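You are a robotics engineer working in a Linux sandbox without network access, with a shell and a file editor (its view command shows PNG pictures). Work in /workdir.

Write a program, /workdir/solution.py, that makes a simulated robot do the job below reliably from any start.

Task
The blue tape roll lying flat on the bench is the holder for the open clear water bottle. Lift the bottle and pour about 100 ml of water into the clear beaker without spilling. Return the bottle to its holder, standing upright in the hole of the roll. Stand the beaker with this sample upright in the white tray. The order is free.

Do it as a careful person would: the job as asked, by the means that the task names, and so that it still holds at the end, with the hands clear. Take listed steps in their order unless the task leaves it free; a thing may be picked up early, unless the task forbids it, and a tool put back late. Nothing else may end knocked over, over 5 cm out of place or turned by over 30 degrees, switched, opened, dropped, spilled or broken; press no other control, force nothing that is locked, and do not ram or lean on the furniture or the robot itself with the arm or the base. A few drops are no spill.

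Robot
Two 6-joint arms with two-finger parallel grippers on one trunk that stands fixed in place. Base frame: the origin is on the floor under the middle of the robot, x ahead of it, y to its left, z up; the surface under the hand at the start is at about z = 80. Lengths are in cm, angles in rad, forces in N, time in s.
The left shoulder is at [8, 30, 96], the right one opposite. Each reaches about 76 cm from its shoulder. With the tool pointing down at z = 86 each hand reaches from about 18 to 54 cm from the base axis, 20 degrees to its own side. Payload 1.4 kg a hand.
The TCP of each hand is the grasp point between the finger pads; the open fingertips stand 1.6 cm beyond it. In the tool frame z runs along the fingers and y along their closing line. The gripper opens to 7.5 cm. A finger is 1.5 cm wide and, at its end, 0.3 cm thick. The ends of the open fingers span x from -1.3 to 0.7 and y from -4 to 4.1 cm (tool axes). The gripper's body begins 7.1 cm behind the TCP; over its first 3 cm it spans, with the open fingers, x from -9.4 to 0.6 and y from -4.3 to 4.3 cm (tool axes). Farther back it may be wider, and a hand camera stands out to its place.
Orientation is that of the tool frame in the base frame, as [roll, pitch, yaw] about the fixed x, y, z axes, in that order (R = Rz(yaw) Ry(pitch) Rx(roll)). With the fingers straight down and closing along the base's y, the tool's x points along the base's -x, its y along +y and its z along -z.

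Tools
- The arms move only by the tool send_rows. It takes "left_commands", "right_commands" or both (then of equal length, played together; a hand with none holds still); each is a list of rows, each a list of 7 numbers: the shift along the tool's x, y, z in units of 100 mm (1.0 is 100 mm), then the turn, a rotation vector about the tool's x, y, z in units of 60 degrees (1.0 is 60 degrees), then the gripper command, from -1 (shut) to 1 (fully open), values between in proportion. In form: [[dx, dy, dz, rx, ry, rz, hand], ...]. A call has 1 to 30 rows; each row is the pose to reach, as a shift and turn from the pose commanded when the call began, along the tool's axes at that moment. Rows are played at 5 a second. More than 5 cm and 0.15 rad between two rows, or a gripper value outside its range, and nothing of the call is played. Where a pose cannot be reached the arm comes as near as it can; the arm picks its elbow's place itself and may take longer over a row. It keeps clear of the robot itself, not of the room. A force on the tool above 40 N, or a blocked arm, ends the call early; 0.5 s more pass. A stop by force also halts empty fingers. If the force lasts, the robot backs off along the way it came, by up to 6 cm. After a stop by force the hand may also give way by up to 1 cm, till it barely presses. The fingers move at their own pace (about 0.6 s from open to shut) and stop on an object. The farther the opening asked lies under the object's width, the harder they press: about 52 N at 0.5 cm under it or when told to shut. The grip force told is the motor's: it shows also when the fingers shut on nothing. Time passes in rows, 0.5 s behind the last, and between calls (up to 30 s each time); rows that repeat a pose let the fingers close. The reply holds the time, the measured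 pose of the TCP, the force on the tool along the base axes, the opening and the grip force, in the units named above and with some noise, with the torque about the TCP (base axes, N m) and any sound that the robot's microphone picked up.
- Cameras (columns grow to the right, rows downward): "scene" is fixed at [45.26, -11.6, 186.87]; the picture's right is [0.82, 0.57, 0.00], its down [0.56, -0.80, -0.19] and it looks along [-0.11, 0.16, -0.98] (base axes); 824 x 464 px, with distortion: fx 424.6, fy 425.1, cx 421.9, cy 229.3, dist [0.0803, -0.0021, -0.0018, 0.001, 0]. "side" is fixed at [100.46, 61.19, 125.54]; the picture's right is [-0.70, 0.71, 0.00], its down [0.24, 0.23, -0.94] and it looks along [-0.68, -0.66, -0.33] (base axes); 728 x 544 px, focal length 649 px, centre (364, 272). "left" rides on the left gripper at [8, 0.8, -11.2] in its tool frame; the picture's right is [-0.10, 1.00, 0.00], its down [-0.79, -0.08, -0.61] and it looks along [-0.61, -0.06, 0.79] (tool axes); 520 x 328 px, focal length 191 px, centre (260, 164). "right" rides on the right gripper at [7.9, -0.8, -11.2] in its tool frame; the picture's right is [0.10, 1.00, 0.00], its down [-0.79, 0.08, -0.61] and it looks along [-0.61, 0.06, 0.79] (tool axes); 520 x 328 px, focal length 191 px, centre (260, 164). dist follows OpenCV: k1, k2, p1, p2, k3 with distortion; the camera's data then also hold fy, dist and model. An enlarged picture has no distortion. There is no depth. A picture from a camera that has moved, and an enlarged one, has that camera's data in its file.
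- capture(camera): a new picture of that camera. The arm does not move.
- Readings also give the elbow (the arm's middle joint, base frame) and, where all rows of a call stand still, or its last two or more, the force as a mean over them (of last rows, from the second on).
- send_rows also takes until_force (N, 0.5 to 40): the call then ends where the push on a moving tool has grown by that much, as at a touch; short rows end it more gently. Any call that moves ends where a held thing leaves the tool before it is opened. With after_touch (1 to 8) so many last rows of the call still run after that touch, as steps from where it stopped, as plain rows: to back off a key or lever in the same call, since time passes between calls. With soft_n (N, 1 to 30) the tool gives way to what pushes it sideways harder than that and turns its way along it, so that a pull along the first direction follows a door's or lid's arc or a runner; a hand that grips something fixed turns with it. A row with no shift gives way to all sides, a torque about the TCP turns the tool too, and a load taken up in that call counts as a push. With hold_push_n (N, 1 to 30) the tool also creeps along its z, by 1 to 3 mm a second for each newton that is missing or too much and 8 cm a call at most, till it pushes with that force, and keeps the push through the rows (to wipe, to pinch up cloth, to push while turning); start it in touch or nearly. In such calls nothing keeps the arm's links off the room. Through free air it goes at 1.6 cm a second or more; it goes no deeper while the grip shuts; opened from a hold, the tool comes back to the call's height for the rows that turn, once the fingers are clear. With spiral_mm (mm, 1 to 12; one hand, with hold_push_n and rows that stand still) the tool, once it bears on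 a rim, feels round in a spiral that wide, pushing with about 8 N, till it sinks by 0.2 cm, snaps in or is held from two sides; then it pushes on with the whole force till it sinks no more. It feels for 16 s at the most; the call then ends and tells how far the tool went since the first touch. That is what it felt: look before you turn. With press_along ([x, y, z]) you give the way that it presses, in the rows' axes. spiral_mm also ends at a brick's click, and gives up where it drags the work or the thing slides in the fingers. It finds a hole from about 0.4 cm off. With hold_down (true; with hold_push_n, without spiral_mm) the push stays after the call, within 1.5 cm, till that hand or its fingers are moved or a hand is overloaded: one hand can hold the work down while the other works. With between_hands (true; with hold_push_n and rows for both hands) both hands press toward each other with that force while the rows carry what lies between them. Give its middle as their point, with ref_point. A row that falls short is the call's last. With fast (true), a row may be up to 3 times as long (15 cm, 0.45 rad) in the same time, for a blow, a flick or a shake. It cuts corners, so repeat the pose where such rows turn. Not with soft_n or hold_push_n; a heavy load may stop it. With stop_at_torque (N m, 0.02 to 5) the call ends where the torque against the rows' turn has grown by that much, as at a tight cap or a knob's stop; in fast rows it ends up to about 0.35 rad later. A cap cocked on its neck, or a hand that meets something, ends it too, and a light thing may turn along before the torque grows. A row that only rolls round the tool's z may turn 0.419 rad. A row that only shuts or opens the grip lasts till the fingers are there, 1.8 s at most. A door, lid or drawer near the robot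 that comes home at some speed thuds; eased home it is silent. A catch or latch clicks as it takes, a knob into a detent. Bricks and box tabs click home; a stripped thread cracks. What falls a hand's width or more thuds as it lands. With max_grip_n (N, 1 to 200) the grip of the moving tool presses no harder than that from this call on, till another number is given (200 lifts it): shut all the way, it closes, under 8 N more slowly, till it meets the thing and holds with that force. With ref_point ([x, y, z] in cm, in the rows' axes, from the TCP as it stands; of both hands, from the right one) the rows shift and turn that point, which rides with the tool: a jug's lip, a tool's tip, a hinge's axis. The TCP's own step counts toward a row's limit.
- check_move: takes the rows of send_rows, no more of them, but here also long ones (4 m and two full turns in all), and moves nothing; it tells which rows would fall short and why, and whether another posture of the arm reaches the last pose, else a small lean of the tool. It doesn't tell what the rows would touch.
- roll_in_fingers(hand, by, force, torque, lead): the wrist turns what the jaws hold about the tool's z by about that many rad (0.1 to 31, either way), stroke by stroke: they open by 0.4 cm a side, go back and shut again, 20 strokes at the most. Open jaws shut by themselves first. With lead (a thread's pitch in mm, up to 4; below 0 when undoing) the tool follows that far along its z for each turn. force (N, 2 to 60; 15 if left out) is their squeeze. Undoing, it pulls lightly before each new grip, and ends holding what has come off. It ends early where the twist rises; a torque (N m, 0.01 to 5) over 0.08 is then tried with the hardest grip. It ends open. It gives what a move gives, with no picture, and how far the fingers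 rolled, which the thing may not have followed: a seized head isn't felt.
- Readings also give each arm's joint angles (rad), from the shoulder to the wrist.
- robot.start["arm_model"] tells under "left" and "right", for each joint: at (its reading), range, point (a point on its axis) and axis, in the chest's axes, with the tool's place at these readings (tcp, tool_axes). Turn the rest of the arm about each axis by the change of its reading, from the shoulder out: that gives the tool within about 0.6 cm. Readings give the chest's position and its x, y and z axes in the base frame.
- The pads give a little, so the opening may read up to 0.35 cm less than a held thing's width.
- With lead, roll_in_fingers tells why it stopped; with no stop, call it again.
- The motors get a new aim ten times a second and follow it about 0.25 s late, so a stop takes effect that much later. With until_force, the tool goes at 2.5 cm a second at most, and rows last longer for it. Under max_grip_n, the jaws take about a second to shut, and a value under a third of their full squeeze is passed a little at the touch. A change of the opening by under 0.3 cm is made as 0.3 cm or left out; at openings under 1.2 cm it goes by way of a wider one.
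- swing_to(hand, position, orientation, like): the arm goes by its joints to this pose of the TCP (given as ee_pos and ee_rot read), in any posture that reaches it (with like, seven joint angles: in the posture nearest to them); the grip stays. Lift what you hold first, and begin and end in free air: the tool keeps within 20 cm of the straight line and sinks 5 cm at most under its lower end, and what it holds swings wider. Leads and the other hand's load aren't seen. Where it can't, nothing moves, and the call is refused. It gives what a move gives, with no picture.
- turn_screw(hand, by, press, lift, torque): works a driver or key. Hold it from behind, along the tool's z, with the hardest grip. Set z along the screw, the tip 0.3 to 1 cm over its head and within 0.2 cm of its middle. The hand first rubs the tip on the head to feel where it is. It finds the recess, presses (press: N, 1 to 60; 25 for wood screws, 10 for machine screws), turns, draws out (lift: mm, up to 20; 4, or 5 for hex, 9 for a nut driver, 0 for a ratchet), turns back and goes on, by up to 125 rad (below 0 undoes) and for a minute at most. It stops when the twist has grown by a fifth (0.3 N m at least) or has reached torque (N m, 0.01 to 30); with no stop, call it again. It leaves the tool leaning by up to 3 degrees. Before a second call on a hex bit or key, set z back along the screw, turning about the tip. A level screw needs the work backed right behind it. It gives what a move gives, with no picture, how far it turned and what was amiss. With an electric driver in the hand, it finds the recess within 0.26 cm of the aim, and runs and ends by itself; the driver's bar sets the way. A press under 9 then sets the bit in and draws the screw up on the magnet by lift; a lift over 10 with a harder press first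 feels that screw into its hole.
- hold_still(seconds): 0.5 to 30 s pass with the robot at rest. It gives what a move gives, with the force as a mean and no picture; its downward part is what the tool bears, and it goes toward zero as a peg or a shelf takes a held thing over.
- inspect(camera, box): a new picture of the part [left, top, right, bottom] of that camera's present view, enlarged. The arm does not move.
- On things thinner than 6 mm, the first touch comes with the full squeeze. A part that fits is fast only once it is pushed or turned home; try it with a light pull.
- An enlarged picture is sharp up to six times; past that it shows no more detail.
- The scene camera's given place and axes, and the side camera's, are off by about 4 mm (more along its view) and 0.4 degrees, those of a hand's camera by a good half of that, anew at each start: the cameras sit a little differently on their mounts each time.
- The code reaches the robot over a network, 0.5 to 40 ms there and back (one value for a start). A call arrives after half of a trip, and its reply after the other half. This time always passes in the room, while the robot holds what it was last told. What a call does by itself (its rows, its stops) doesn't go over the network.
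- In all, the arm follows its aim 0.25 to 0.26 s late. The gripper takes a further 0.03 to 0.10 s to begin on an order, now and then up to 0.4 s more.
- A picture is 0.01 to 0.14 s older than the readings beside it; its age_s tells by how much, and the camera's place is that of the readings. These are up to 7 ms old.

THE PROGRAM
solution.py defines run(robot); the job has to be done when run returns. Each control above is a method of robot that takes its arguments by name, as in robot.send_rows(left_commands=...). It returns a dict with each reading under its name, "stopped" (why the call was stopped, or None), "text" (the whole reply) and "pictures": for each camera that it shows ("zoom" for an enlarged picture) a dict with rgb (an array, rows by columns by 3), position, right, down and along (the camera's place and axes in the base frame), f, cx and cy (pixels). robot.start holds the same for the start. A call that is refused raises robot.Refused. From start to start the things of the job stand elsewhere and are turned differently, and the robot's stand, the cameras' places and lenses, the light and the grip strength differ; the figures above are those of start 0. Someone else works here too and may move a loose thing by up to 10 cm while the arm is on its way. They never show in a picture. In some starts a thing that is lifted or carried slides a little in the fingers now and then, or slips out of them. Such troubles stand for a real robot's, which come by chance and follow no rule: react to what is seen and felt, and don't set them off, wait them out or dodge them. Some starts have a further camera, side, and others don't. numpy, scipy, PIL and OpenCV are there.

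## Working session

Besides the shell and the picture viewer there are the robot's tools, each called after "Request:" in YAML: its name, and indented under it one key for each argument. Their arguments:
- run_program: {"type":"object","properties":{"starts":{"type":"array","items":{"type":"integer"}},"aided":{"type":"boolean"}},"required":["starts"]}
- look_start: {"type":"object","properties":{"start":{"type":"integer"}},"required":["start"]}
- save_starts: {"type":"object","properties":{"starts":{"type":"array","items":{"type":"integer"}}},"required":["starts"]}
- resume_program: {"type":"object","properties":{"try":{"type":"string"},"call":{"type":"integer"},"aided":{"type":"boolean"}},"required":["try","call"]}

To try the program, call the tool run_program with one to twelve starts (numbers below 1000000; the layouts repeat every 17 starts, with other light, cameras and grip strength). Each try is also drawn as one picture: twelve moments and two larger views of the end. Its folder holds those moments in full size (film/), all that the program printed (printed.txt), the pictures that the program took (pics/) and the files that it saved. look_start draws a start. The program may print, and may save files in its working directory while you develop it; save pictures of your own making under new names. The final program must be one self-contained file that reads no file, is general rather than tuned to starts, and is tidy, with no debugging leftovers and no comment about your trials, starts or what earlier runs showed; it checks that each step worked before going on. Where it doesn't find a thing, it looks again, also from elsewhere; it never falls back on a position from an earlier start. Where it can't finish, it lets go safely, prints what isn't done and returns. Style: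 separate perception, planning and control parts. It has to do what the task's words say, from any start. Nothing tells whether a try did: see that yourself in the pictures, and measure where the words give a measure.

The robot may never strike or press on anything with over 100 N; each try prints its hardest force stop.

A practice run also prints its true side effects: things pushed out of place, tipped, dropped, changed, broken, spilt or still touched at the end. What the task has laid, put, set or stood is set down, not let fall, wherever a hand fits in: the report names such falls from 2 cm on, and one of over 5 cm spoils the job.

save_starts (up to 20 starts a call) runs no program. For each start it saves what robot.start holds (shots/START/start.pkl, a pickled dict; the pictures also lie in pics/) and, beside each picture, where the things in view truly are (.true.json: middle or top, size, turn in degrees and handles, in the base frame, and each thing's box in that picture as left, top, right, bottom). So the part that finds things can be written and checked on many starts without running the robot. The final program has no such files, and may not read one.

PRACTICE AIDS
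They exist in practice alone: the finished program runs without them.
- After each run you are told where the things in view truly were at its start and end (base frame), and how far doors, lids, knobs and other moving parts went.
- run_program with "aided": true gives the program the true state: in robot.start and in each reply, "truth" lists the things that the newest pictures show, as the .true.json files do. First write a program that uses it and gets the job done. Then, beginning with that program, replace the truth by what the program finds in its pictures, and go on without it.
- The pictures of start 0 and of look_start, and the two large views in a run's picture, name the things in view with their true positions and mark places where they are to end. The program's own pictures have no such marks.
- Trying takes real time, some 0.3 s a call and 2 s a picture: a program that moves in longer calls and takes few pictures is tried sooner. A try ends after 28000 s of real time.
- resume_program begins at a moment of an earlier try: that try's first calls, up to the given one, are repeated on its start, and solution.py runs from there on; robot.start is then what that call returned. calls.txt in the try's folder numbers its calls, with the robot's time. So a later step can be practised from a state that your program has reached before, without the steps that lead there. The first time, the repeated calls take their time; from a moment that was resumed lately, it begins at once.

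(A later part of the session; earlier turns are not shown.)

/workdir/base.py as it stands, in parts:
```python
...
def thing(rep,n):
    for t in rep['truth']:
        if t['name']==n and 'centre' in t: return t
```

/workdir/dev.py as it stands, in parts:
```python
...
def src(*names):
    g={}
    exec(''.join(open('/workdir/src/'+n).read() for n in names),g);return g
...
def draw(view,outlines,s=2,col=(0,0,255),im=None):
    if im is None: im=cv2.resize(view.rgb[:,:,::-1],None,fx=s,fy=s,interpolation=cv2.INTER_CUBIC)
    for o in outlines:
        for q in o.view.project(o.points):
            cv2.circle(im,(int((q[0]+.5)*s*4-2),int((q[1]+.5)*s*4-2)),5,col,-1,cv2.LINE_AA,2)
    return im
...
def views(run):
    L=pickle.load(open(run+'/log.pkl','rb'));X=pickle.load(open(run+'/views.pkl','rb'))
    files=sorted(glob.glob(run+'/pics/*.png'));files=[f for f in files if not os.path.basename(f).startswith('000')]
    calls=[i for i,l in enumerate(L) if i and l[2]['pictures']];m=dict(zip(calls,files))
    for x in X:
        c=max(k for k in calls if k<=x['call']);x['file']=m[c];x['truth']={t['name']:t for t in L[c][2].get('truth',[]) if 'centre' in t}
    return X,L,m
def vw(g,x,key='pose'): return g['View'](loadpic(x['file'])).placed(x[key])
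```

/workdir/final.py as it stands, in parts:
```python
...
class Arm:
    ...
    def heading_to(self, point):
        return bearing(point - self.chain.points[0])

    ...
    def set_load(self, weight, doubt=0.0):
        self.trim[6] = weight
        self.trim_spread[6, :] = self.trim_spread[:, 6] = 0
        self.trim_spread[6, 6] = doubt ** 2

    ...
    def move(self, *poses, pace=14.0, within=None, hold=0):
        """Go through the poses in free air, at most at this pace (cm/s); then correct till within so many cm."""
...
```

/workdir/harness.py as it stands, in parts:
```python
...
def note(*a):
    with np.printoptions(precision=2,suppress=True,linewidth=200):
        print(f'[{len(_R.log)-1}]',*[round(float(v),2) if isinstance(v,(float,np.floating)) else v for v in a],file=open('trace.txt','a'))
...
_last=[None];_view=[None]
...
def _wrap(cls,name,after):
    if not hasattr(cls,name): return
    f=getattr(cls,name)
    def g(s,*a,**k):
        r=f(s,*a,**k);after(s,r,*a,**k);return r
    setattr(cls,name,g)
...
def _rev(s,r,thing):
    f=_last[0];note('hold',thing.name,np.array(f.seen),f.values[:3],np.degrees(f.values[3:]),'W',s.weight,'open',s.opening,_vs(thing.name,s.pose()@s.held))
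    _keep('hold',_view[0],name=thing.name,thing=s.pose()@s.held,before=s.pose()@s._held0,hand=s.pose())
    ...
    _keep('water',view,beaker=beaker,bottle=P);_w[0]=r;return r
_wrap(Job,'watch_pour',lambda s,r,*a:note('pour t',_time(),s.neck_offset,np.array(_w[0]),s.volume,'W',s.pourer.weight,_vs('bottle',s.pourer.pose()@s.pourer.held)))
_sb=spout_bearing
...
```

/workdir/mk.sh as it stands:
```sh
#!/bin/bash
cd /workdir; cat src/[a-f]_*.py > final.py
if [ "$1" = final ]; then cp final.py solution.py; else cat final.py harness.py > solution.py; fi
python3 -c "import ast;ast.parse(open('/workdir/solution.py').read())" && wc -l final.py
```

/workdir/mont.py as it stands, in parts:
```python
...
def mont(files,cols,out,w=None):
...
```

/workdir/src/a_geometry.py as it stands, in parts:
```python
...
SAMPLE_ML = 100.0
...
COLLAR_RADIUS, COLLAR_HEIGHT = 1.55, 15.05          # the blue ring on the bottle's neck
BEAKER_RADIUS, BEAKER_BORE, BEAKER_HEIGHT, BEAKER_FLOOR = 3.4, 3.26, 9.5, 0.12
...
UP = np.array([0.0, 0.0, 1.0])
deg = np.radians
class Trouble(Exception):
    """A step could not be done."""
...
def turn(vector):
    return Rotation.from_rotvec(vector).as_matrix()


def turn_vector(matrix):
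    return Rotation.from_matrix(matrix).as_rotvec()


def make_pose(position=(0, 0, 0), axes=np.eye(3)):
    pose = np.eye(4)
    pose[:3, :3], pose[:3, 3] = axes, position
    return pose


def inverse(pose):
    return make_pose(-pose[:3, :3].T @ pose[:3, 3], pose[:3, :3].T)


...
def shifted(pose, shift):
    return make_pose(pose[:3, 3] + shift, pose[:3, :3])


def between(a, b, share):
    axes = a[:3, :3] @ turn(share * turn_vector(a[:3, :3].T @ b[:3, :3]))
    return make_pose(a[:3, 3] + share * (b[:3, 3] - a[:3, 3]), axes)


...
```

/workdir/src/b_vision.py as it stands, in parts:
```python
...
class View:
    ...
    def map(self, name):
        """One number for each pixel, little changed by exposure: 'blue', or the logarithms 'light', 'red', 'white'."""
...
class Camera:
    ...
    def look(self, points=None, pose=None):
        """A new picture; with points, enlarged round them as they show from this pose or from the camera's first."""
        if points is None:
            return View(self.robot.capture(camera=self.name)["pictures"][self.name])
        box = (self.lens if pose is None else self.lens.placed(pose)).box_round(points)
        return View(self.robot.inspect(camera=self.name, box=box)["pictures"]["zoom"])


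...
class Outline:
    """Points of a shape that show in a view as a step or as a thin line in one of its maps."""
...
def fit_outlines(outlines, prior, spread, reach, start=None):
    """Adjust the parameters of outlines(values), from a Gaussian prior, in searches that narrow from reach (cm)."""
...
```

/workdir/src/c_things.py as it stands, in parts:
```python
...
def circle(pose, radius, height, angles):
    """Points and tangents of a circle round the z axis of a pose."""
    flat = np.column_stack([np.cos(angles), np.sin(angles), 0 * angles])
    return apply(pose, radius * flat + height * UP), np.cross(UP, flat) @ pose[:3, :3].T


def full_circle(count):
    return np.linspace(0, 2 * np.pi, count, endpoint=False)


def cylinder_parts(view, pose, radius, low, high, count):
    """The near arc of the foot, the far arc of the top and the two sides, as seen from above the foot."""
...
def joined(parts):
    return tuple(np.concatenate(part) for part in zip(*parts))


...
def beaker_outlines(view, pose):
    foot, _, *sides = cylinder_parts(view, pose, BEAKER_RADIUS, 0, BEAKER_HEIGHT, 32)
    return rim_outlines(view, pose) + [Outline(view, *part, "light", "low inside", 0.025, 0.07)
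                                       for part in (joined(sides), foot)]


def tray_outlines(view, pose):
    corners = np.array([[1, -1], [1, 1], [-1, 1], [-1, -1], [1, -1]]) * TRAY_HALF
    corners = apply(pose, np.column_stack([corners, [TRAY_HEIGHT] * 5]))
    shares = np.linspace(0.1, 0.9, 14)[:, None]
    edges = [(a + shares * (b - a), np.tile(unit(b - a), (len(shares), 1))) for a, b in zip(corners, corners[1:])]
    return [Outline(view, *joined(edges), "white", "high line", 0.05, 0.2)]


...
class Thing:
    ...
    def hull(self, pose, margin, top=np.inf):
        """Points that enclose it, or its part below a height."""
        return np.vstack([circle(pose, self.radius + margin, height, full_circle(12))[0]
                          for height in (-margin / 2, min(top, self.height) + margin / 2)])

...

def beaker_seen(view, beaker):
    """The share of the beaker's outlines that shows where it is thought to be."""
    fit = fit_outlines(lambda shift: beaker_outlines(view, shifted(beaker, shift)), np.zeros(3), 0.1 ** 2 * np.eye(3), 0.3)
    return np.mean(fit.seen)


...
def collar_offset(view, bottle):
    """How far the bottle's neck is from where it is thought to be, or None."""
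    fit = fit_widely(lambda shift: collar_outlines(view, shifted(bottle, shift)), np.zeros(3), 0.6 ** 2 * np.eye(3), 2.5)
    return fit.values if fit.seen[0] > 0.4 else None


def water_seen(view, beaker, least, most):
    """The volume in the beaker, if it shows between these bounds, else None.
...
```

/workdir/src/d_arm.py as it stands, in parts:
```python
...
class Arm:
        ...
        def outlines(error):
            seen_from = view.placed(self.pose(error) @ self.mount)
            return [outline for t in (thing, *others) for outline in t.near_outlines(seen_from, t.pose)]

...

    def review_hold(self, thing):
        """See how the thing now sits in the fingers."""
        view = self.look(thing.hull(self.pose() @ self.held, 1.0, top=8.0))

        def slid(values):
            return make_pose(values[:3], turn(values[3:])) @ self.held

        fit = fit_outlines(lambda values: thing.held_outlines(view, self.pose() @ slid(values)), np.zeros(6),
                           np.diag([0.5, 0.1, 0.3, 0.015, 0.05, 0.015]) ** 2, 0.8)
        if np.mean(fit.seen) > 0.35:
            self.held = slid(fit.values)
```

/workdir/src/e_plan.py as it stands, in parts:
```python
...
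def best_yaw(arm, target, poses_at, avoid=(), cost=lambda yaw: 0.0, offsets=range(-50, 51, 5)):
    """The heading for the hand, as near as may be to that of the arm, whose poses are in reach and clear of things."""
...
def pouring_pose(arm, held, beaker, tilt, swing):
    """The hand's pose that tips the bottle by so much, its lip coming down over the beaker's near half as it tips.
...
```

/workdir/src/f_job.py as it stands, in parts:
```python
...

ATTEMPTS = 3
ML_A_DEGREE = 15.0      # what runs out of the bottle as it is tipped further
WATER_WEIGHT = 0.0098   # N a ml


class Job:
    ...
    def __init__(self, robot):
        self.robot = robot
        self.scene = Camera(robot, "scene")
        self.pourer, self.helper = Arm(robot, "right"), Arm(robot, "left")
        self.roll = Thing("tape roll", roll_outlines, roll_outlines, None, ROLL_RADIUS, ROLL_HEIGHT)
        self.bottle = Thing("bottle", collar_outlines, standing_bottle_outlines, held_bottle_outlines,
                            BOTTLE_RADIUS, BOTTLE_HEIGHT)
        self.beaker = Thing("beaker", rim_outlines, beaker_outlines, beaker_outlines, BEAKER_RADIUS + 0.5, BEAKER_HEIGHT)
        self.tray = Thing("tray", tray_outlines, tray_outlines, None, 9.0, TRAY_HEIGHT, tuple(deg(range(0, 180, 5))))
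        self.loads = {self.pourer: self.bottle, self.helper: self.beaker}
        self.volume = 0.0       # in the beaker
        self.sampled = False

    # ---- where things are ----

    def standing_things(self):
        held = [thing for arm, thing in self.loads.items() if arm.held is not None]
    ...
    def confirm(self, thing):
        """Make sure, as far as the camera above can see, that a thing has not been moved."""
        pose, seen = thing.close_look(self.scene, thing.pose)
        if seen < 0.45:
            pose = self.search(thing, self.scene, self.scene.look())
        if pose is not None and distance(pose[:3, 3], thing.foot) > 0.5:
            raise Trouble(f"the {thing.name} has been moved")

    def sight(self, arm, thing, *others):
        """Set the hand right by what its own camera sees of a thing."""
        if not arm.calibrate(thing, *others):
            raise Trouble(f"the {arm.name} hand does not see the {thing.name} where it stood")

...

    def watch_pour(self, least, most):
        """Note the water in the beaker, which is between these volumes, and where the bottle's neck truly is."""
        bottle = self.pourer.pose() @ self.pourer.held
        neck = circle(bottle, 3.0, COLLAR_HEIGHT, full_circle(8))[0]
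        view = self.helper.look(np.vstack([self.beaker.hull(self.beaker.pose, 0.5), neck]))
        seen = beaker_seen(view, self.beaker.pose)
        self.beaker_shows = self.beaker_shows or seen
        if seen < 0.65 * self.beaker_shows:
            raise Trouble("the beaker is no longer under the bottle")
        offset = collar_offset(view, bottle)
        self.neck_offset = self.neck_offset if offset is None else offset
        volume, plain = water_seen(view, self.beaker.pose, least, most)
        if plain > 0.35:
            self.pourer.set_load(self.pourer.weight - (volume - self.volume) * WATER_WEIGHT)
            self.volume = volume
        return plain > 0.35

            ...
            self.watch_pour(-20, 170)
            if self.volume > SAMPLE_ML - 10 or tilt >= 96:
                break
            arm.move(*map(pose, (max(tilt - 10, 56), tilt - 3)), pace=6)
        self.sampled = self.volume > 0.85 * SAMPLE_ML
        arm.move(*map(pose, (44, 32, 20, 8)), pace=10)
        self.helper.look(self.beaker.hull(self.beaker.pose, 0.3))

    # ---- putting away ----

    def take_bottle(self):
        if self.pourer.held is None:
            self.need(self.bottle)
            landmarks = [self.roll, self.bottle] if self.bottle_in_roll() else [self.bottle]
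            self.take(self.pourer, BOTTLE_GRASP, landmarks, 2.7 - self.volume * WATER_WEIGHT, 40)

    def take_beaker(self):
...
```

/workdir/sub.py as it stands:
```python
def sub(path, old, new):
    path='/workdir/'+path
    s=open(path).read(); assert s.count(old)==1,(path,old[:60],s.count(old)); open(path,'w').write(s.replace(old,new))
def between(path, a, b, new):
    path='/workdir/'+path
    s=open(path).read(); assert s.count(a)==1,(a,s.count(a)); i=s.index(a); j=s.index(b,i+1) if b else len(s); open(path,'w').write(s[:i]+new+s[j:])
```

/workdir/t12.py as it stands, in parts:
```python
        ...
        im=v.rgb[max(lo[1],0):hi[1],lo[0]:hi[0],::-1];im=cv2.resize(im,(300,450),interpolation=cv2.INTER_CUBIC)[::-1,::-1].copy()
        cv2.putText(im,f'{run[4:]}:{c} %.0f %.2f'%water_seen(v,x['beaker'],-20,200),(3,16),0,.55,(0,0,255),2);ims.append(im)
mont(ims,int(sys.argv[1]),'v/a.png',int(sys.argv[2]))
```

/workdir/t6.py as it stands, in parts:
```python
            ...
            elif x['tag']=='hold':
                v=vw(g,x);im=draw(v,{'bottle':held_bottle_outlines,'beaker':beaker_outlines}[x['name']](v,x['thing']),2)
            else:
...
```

```bash
cd /workdir; python3 - <<'EOF'
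from sub import *
between('src/f_job.py','    def watch_pour(self','    # ---- putting away ----','''    def watch_pour(self, least=0.0):
        """Note where the bottle's neck truly is, and the water in the beaker; False if its level is lost from sight."""
        bottle = self.pourer.pose() @ self.pourer.held
        neck = circle(bottle, 3.0, COLLAR_HEIGHT, full_circle(8))[0]
        view = self.helper.look(np.vstack([self.beaker.hull(self.beaker.pose, 0.5), neck]))
        offset = collar_offset(view, bottle)
        self.neck_offset = self.neck_offset if offset is None else offset
        seen, volume = beaker_seen(view, self.beaker.pose), water_seen(view, self.beaker.pose, least, 1.7 * SAMPLE_ML)
        self.beaker_shows = self.beaker_shows or seen
        if volume is None and seen < 0.65 * self.beaker_shows:
            raise Trouble("the beaker is no longer under the bottle")
        if volume is None:
            return self.volume == 0
        self.pourer.set_load(self.pourer.weight - (volume - self.volume) * WATER_WEIGHT)
        self.volume = volume
        return True

    def pour(self):
        """Tip the bottle further in small steps till the level is right, and read it again once the water is calm."""
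        arm, foot = self.pourer, self.beaker.foot
        swing = pouring_swing(arm, foot)
        self.neck_offset, self.beaker_shows = np.zeros(3), None

        def pose(tilt):
            return shifted(pouring_pose(arm, arm.held, foot, deg(tilt), swing), -self.neck_offset)

        arm.move(*map(pose, (8, 20, 32, 44, DRY_TILT)), pace=10, within=0.3)
        self.confirm(self.beaker)
        self.watch_pour()
        for _ in range(5):
            if self.volume > SAMPLE_ML - 10 or self.tilt >= FULL_TILT:
                break
            if self.tilt > DRY_TILT + 10:
                arm.move(pose(self.tilt - 10), pace=6)
                self.watch_pour()
                self.tilt -= 3
                arm.move(pose(self.tilt), pace=6)
            while self.volume < SAMPLE_ML - 5 and self.tilt < FULL_TILT:
                early = self.tilt < DRY_TILT + 10
                self.tilt += 6 if early else np.clip(0.7 * (SAMPLE_ML - self.volume) / ML_A_DEGREE, 0.3, 2.2)
                arm.move(pose(self.tilt), pace=6, hold=0 if early else 10)
                if not self.watch_pour(self.volume - 15):
                    break
            arm.move(*map(pose, (max(self.tilt - 10, DRY_TILT), DRY_TILT)), pace=12, hold=10)
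            self.watch_pour()
        self.sampled = self.volume > 0.85 * SAMPLE_ML
        arm.move(*map(pose, (44, 32, 20, 8)), pace=10)

''')
sub('src/f_job.py','''ATTEMPTS = 3
ML_A_DEGREE = 15.0      # what runs out of the bottle as it is tipped further
WATER_WEIGHT = 0.0098   # N a ml
''','''ATTEMPTS = 4
DRY_TILT, FULL_TILT = 56, 98    # degrees: nothing runs out of the bottle yet; it is all but empty
ML_A_DEGREE = 15.0              # what runs out of it as it is tipped further
WATER_WEIGHT = 0.0098           # N a ml
''')
sub('src/f_job.py','''        self.volume = 0.0       # in the beaker
        self.sampled = False
''','''        self.volume = 0.0               # in the beaker
        self.sampled = False
        self.tilt = DRY_TILT            # degrees: how far the bottle has been tipped
        self.neck_offset = np.zeros(3)  # from where the pouring hand has the neck to where the watching one sees it
        self.beaker_shows = None        # the share of its outlines, before the water runs
''')
open('src/e_plan.py','a').write('''

def pouring_swing(arm, beaker):
    """How far to turn the hand from the arm's heading so that it can tip the bottle all the way."""
    radial = arm.heading_to(beaker)

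    def poses(yaw):
        return [pouring_pose(arm, arm.held, beaker, deg(tilt), yaw - radial) for tilt in (50, 94)]

    return best_yaw(arm, beaker, poses, offsets=range(-30, 31, 5)) - radial
''')
sub('harness.py',"s.neck_offset,np.array(_w[0]),s.volume,'W'","round(s.tilt,1),s.neck_offset,_w[0],s.volume,'W'")
sub('harness.py',"_wrap(Job,'watch_pour',","_wrap(Job,'pour',lambda s,r:s.helper.look(s.beaker.hull(s.beaker.pose,0.3)))\n_wrap(Job,'watch_pour',")
sub('t12.py',"""f'{run[4:]}:{c} %.0f %.2f'%water_seen(v,x['beaker'],-20,200)""","""f'{run[4:]}:{c} %.0f'%(water_seen(v,x['beaker'],-20,200) or 0)""")
EOF
./mk.sh
cat > t15.py <<'EOF'
from dev import *
import sys
from mont import mont
g=src('a_geometry.py','b_vision.py','c_things.py');globals().update(g)
ims=[]
for run in sys.argv[1:]:
    X,L,m=views(run)
    for x in X:
        if x['tag']=='hold' and x['name']=='beaker':
            v=vw(g,x);im=draw(v,beaker_outlines(v,x['before']),2);ims.append(im[::-1,::-1].copy())
            break
mont(ims,3,'v/a.png',640)
EOF
python3 t15.py runs/014_start* runs/013_start2
```

```text
1194 final.py
```

View /workdir/v/a.png

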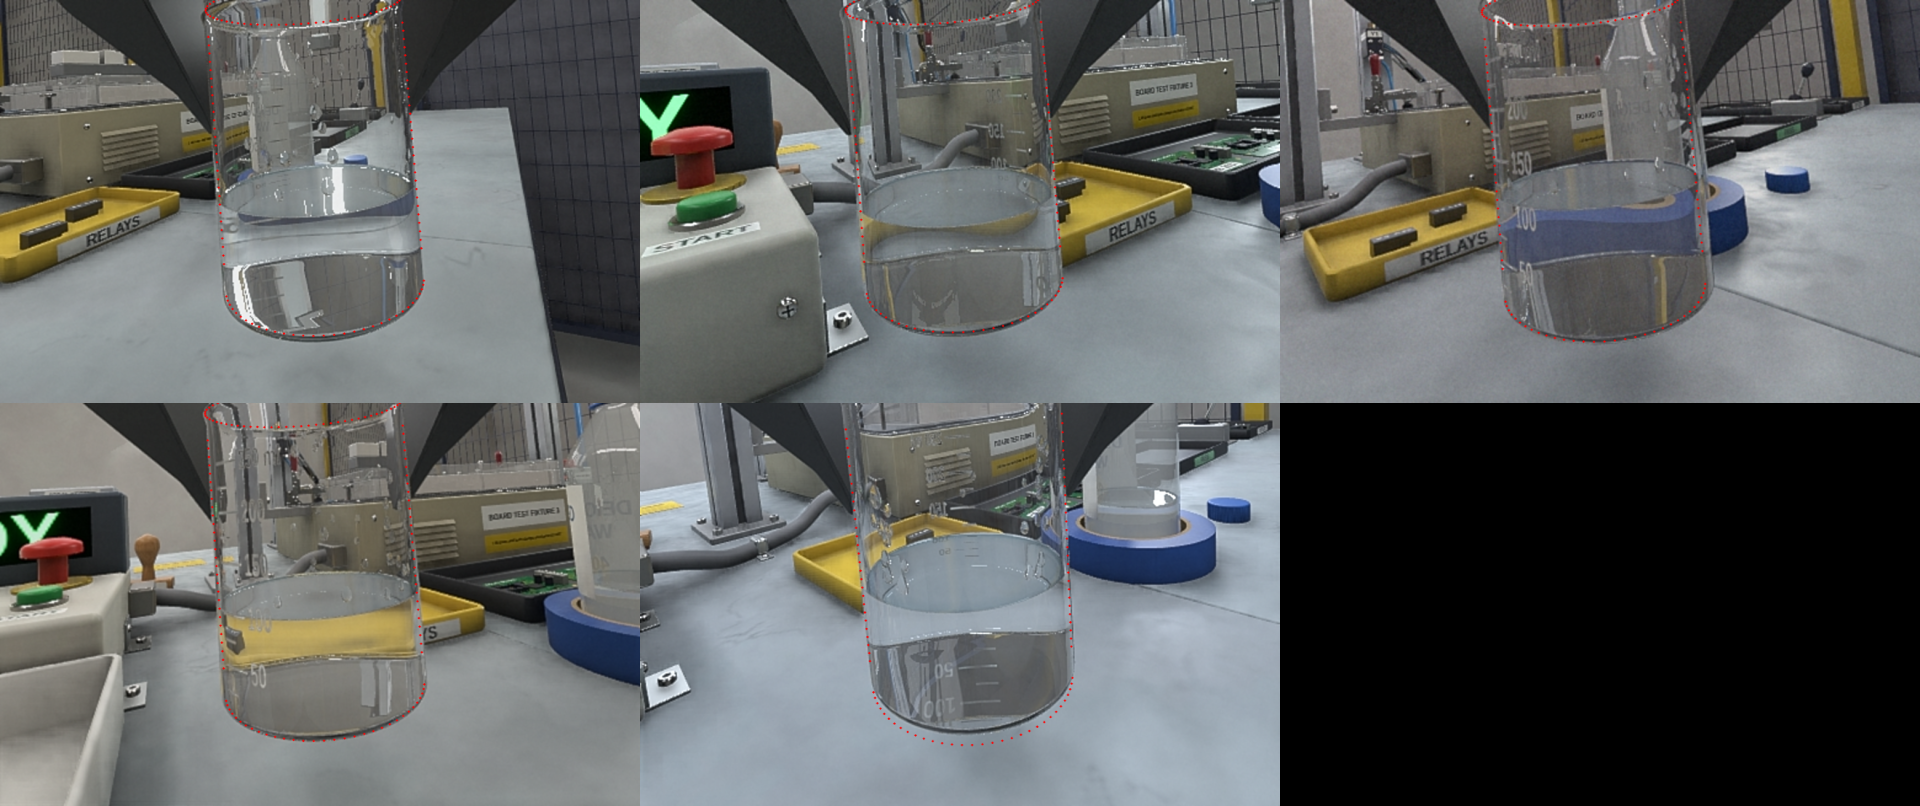

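```bash
cd /workdir; python3 - <<'EOF'
from sub import *
between('src/d_arm.py','    def review_hold(self',None,'''    def review_hold(self, thing):
        """See how the thing now sits in the fingers."""
        view = self.look(thing.hull(shifted(self.pose() @ self.held, -1.5 * UP), 1.5))
        held = seat_in_hand(view, self.pose(), self.held, thing.held_outlines)
        self.held = self.held if held is None else held
''')
sub('src/c_things.py','''def tray_outlines(''','''def held_beaker_outlines(view, pose):
    foot, _, *sides = cylinder_parts(view, pose, BEAKER_RADIUS, 0, 7.0, 32)
    return [Outline(view, *foot, "light", "low inside", 0.04, 0.07), Outline(view, *joined(sides), "light", "step", 0.05)]


def tray_outlines(''')
sub('src/c_things.py','''def beaker_seen(''','''def seat_in_hand(view, hand, held, outlines):
    """The pose in the hand of a thing that may have slid down and swung about the closing line, or None."""
    def slid(values):
        return make_pose(held[:3, :3] @ values[:3], turn(values[3:])) @ held

    spread = np.diag([0.12, 0.08, 1.0, 0.01, 0.03, 0.01]) ** 2
    fits = [fit_outlines(lambda values: outlines(view, hand @ slid(values)), np.zeros(6), spread, 0.6, [0, 0, -down, 0, 0, 0])
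            for down in (0.0, 0.8, 1.6, 2.4, 3.2)]
    fit = max(fits, key=lambda fit: 2 * fit.seen[0] + fit.seen[1] - 0.1 * abs(fit.values[2]))
    return slid(fit.values) if np.mean(fit.seen) > 0.4 else None


def beaker_seen(''')
sub('src/f_job.py','rim_outlines, beaker_outlines, beaker_outlines, BEAKER_RADIUS + 0.5, BEAKER_HEIGHT)','rim_outlines, beaker_outlines, held_beaker_outlines,\n                            BEAKER_RADIUS + 0.5, BEAKER_HEIGHT)')
sub('harness.py',"""    f=_last[0];note('hold',thing.name,np.array(f.seen),f.values[:3],np.degrees(f.values[3:]),'W'""","""    d=inverse(s._held0)@s.held;note('hold',thing.name,'foot',d[:3,3],np.degrees(turn_vector(d[:3,:3])),'W'""")
sub('t6.py',"'beaker':beaker_outlines}[x['name']]","'beaker':held_beaker_outlines}[x['name']]")
EOF
./mk.sh
cat > t15.py <<'EOF'
from dev import *
import sys,time
from mont import mont
g=src('a_geometry.py','b_vision.py','c_things.py');globals().update(g)
fo=g['fit_outlines'];F=[]
def f2(*a,**k):
    F.append(fo(*a,**k));return F[-1]
g['fit_outlines']=f2
for run in sys.argv[1:]:
    X,L,m=views(run)
    for x in X:
        if x['tag']=='hold':
            v=vw(g,x);held=inverse(x['hand'])@x['before'];ol={'bottle':held_bottle_outlines,'beaker':held_beaker_outlines}[x['name']]
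            out=[]
            for up in (0,1.2,2.9):
                F.clear();h0=held@make_pose(up*UP);t=time.time();h=seat_in_hand(v,x['hand'],h0,ol)
                if h is None: out.append('None');continue
                d=inverse(held)@h;out.append(f"{d[:3,3]} {np.degrees(turn_vector(d[:3,:3]))[1]:+.1f}")
                if up==0: sc=' '.join(f'{f.values[2]:+.1f}:{f.seen[0]:.2f}/{f.seen[1]:.2f}' for f in F)
            print(run[5:],x['call'],x['name'],' | '.join(out),'||',sc)
EOF
python3 t15.py runs/014_start* runs/013_start2
```

```text
1206 final.py
014_start1 31 bottle [0.02 0.07 0.02] -0.0 | [0.02 0.07 0.02] -0.0 | [0.02 0.07 0.03] -0.0 || +0.0:0.93/0.95 -0.5:0.32/0.84 -0.5:0.32/0.82 +0.0:0.93/0.95 +0.0:0.93/0.95
014_start1 72 bottle [ 0.01 -0.   -0.  ] +0.0 | [ 0.01 -0.   -0.  ] -0.0 | [ 0.01 -0.    0.01] -0.1 || -0.0:0.79/0.84 -0.5:0.61/0.74 -1.2:0.43/0.82 -0.0:0.79/0.84 -0.0:0.79/0.84
014_start1 75 bottle [ 0.01 -0.    0.01] -0.2 | [ 0.01 -0.    0.01] -0.3 | [ 0.01 -0.    0.02] -0.5 || +0.0:0.96/0.89 -0.7:0.14/0.84 +0.0:0.96/0.89 +0.0:0.96/0.89 +0.0:0.96/0.89
014_start1 103 beaker [-0.11  0.06 -0.1 ] +0.2 | [-0.1   0.06 -0.1 ] +0.1 | [-0.1   0.06 -0.09] -0.2 || -0.1:1.00/0.86 -0.1:1.00/0.83 -0.1:1.00/0.86 -0.1:1.00/0.83 -0.1:1.00/0.83
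014_start1 110 beaker [-0.06 -0.05  0.03] +0.5 | [-0.3   0.03  0.16] +1.3 | [-0.07 -0.05  0.04] +0.5 || +0.0:0.81/0.45 +0.0:0.81/0.45 -0.5:0.25/0.55 +0.3:0.75/0.52 +0.4:0.72/0.50
014_start12 36 bottle [0.05 0.04 0.02] -0.3 | [0.05 0.04 0.02] -0.3 | [0.04 0.04 0.03] -0.3 || +0.0:1.00/0.68 -0.6:0.14/0.74 -0.6:0.14/0.76 +0.0:1.00/0.68 +0.0:1.00/0.68
014_start12 80 bottle [-0.05 -0.    0.01] +0.3 | [-0.05 -0.    0.01] +0.2 | [-0.03 -0.    0.02] -0.0 || +0.0:0.71/0.82 -0.5:0.54/0.79 -0.6:0.43/0.82 +0.0:0.71/0.82 +0.0:0.71/0.82
014_start12 84 bottle [ 0.04  0.   -0.02] -0.1 | [ 0.04  0.   -0.02] -0.1 | [ 0.04  0.   -0.02] -0.1 || -0.0:0.96/0.82 -0.6:0.14/0.84 -0.6:0.18/0.87 -0.0:0.96/0.82 -0.0:0.96/0.82
014_start12 112 beaker [-0.06 -0.   -0.04] -0.4 | [-0.06 -0.   -0.03] -0.6 | [-0.07  0.   -0.  ] -1.0 || -0.0:1.00/0.67 -0.0:1.00/0.67 -0.0:1.00/0.67 -0.0:1.00/0.67 -0.0:1.00/0.67
014_start12 118 beaker [-0.34  0.02  0.16] +1.3 | [-0.28  0.01  0.15] +0.8 | [ 0.05 -0.14  3.04] -0.3 || +0.2:0.88/0.62 +0.2:0.88/0.62 -0.4:0.12/0.69 +0.2:0.88/0.62 +0.2:0.88/0.62
014_start3 37 bottle [ 0.13 -0.04 -0.05] -0.6 | [ 0.12 -0.04 -0.04] -0.5 | [ 0.1  -0.03 -0.04] -0.5 || -0.0:0.93/0.58 -0.0:0.93/0.58 -0.0:0.93/0.58 -0.0:0.93/0.58 -0.0:0.93/0.58
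014_start3 77 bottle [-0.01  0.01 -0.01] +0.2 | [-0.01  0.01 -0.01] +0.3 | [-0.    0.01  3.4 ] -0.3 || -0.0:0.68/0.79 -0.5:0.54/0.74 -0.5:0.54/0.74 -0.0:0.68/0.79 -0.0:0.68/0.79
014_start3 81 bottle [ 0.01 -0.   -0.  ] -0.2 | [ 0.01 -0.    0.  ] -0.3 | [ 0.01 -0.01  3.45] -0.9 || -0.0:0.96/0.76 -0.5:0.29/0.76 -0.0:0.96/0.76 -0.0:0.96/0.76 -0.0:0.96/0.76
014_start3 109 beaker [-0.46 -0.06  0.12] +2.3 | [-0.23 -0.01  0.02] +1.3 | [-0.17  0.    0.02] +0.7 || +0.1:1.00/0.60 +0.0:0.97/0.55 +0.1:1.00/0.50 +0.0:0.91/0.55 +0.1:1.00/0.50
014_start3 116 beaker [-0.28  0.11  0.09] +1.4 | [-0.19  0.03  0.01] +1.6 | [-0.13  0.03 -0.01] +1.4 || +0.1:0.72/0.55 +0.0:0.69/0.38 -0.6:0.34/0.38 -1.2:0.22/0.45 +0.0:0.78/0.38
014_start8 33 bottle [ 0.08  0.04 -0.07] -0.5 | [ 0.08  0.04 -0.07] -0.5 | [ 0.07  0.03 -0.07] -0.5 || -0.1:0.93/0.84 -0.6:0.18/0.87 -0.6:0.11/0.84 -0.1:0.93/0.84 -0.1:0.93/0.84
014_start8 186 bottle [ 0.05 -0.01 -0.01] -0.3 | [ 0.04 -0.01 -0.  ] -0.3 | [ 0.04 -0.01  0.  ] -0.4 || -0.0:0.89/0.76 -0.6:0.54/0.82 -0.6:0.50/0.82 -0.0:0.89/0.74 -0.0:0.89/0.76
014_start8 191 bottle [-0.02  0.    0.  ] +0.1 | [-0.02  0.    0.  ] +0.0 | [-0.02  0.    0.01] -0.1 || +0.0:0.93/0.89 -0.5:0.11/0.87 -1.2:0.11/0.79 +0.0:0.93/0.92 +0.0:0.93/0.92
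014_start8 224 beaker [-0.3   0.01  0.07] +1.7 | [-0.28  0.01  0.06] +1.7 | [-0.25  0.01  0.06] +1.4 || +0.1:1.00/0.79 +0.1:1.00/0.76 +0.1:1.00/0.76 +0.1:1.00/0.81 +0.1:1.00/0.76
014_start8 230 beaker [-0.22  0.05  0.08] +1.0 | [-0.2   0.05  0.08] +0.7 | [-0.16  0.12  3.22] +1.3 || +0.1:0.69/0.81 +0.1:0.69/0.81 -0.6:0.25/0.83 +0.1:0.69/0.79 +0.1:0.69/0.79
013_start2 32 bottle [ 0.14 -0.04 -0.12] -0.5 | [ 0.12 -0.04 -0.11] -0.4 | [ 0.1  -0.04 -0.11] -0.3 || -0.1:0.93/0.74 -0.7:0.32/0.76 -0.1:0.93/0.74 -0.1:0.93/0.74 -0.1:0.93/0.74
013_start2 79 bottle [-0.  0. -0.] +0.0 | [-0.  0.  0.] -0.0 | [-0.  0.  0.] -0.1 || -0.0:0.64/0.71 -0.6:0.36/0.63 -1.3:0.11/0.66 -0.0:0.64/0.71 -0.0:0.64/0.71
013_start2 83 bottle [-0.05  0.01  0.01] +0.3 | [-0.05  0.01  0.01] +0.3 | [-0.05  0.01  0.01] +0.2 || +0.0:0.89/0.79 +0.0:0.89/0.79 +0.0:0.89/0.79 +0.0:0.89/0.79 +0.0:0.89/0.79
013_start2 120 beaker [-0.08  0.01  0.35] +0.2 | [-0.08  0.01  0.36] +0.2 | [-0.08  0.01  0.37] -0.0 || +0.4:0.97/0.62 +0.7:0.53/0.64 +0.4:0.97/0.62 +0.4:0.97/0.62 +0.4:0.97/0.62
013_start2 127 beaker [-0.54 -0.02  0.31] +2.7 | [-0.49 -0.02  0.28] +2.5 | [-0.36 -0.01  0.21] +1.5 || +0.3:0.97/0.69 +0.1:0.75/0.57 -0.0:0.00/0.60 +0.1:0.75/0.52 -0.1:0.84/0.74
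```

```bash
cd /workdir; sed -i 's/fit.seen\[1\] - 0.1 \* abs(fit.values\[2\])/fit.seen[1] - 0.04 * abs(fit.values[2])/' src/c_things.py; ./mk.sh
```

```text
1206 final.py
```

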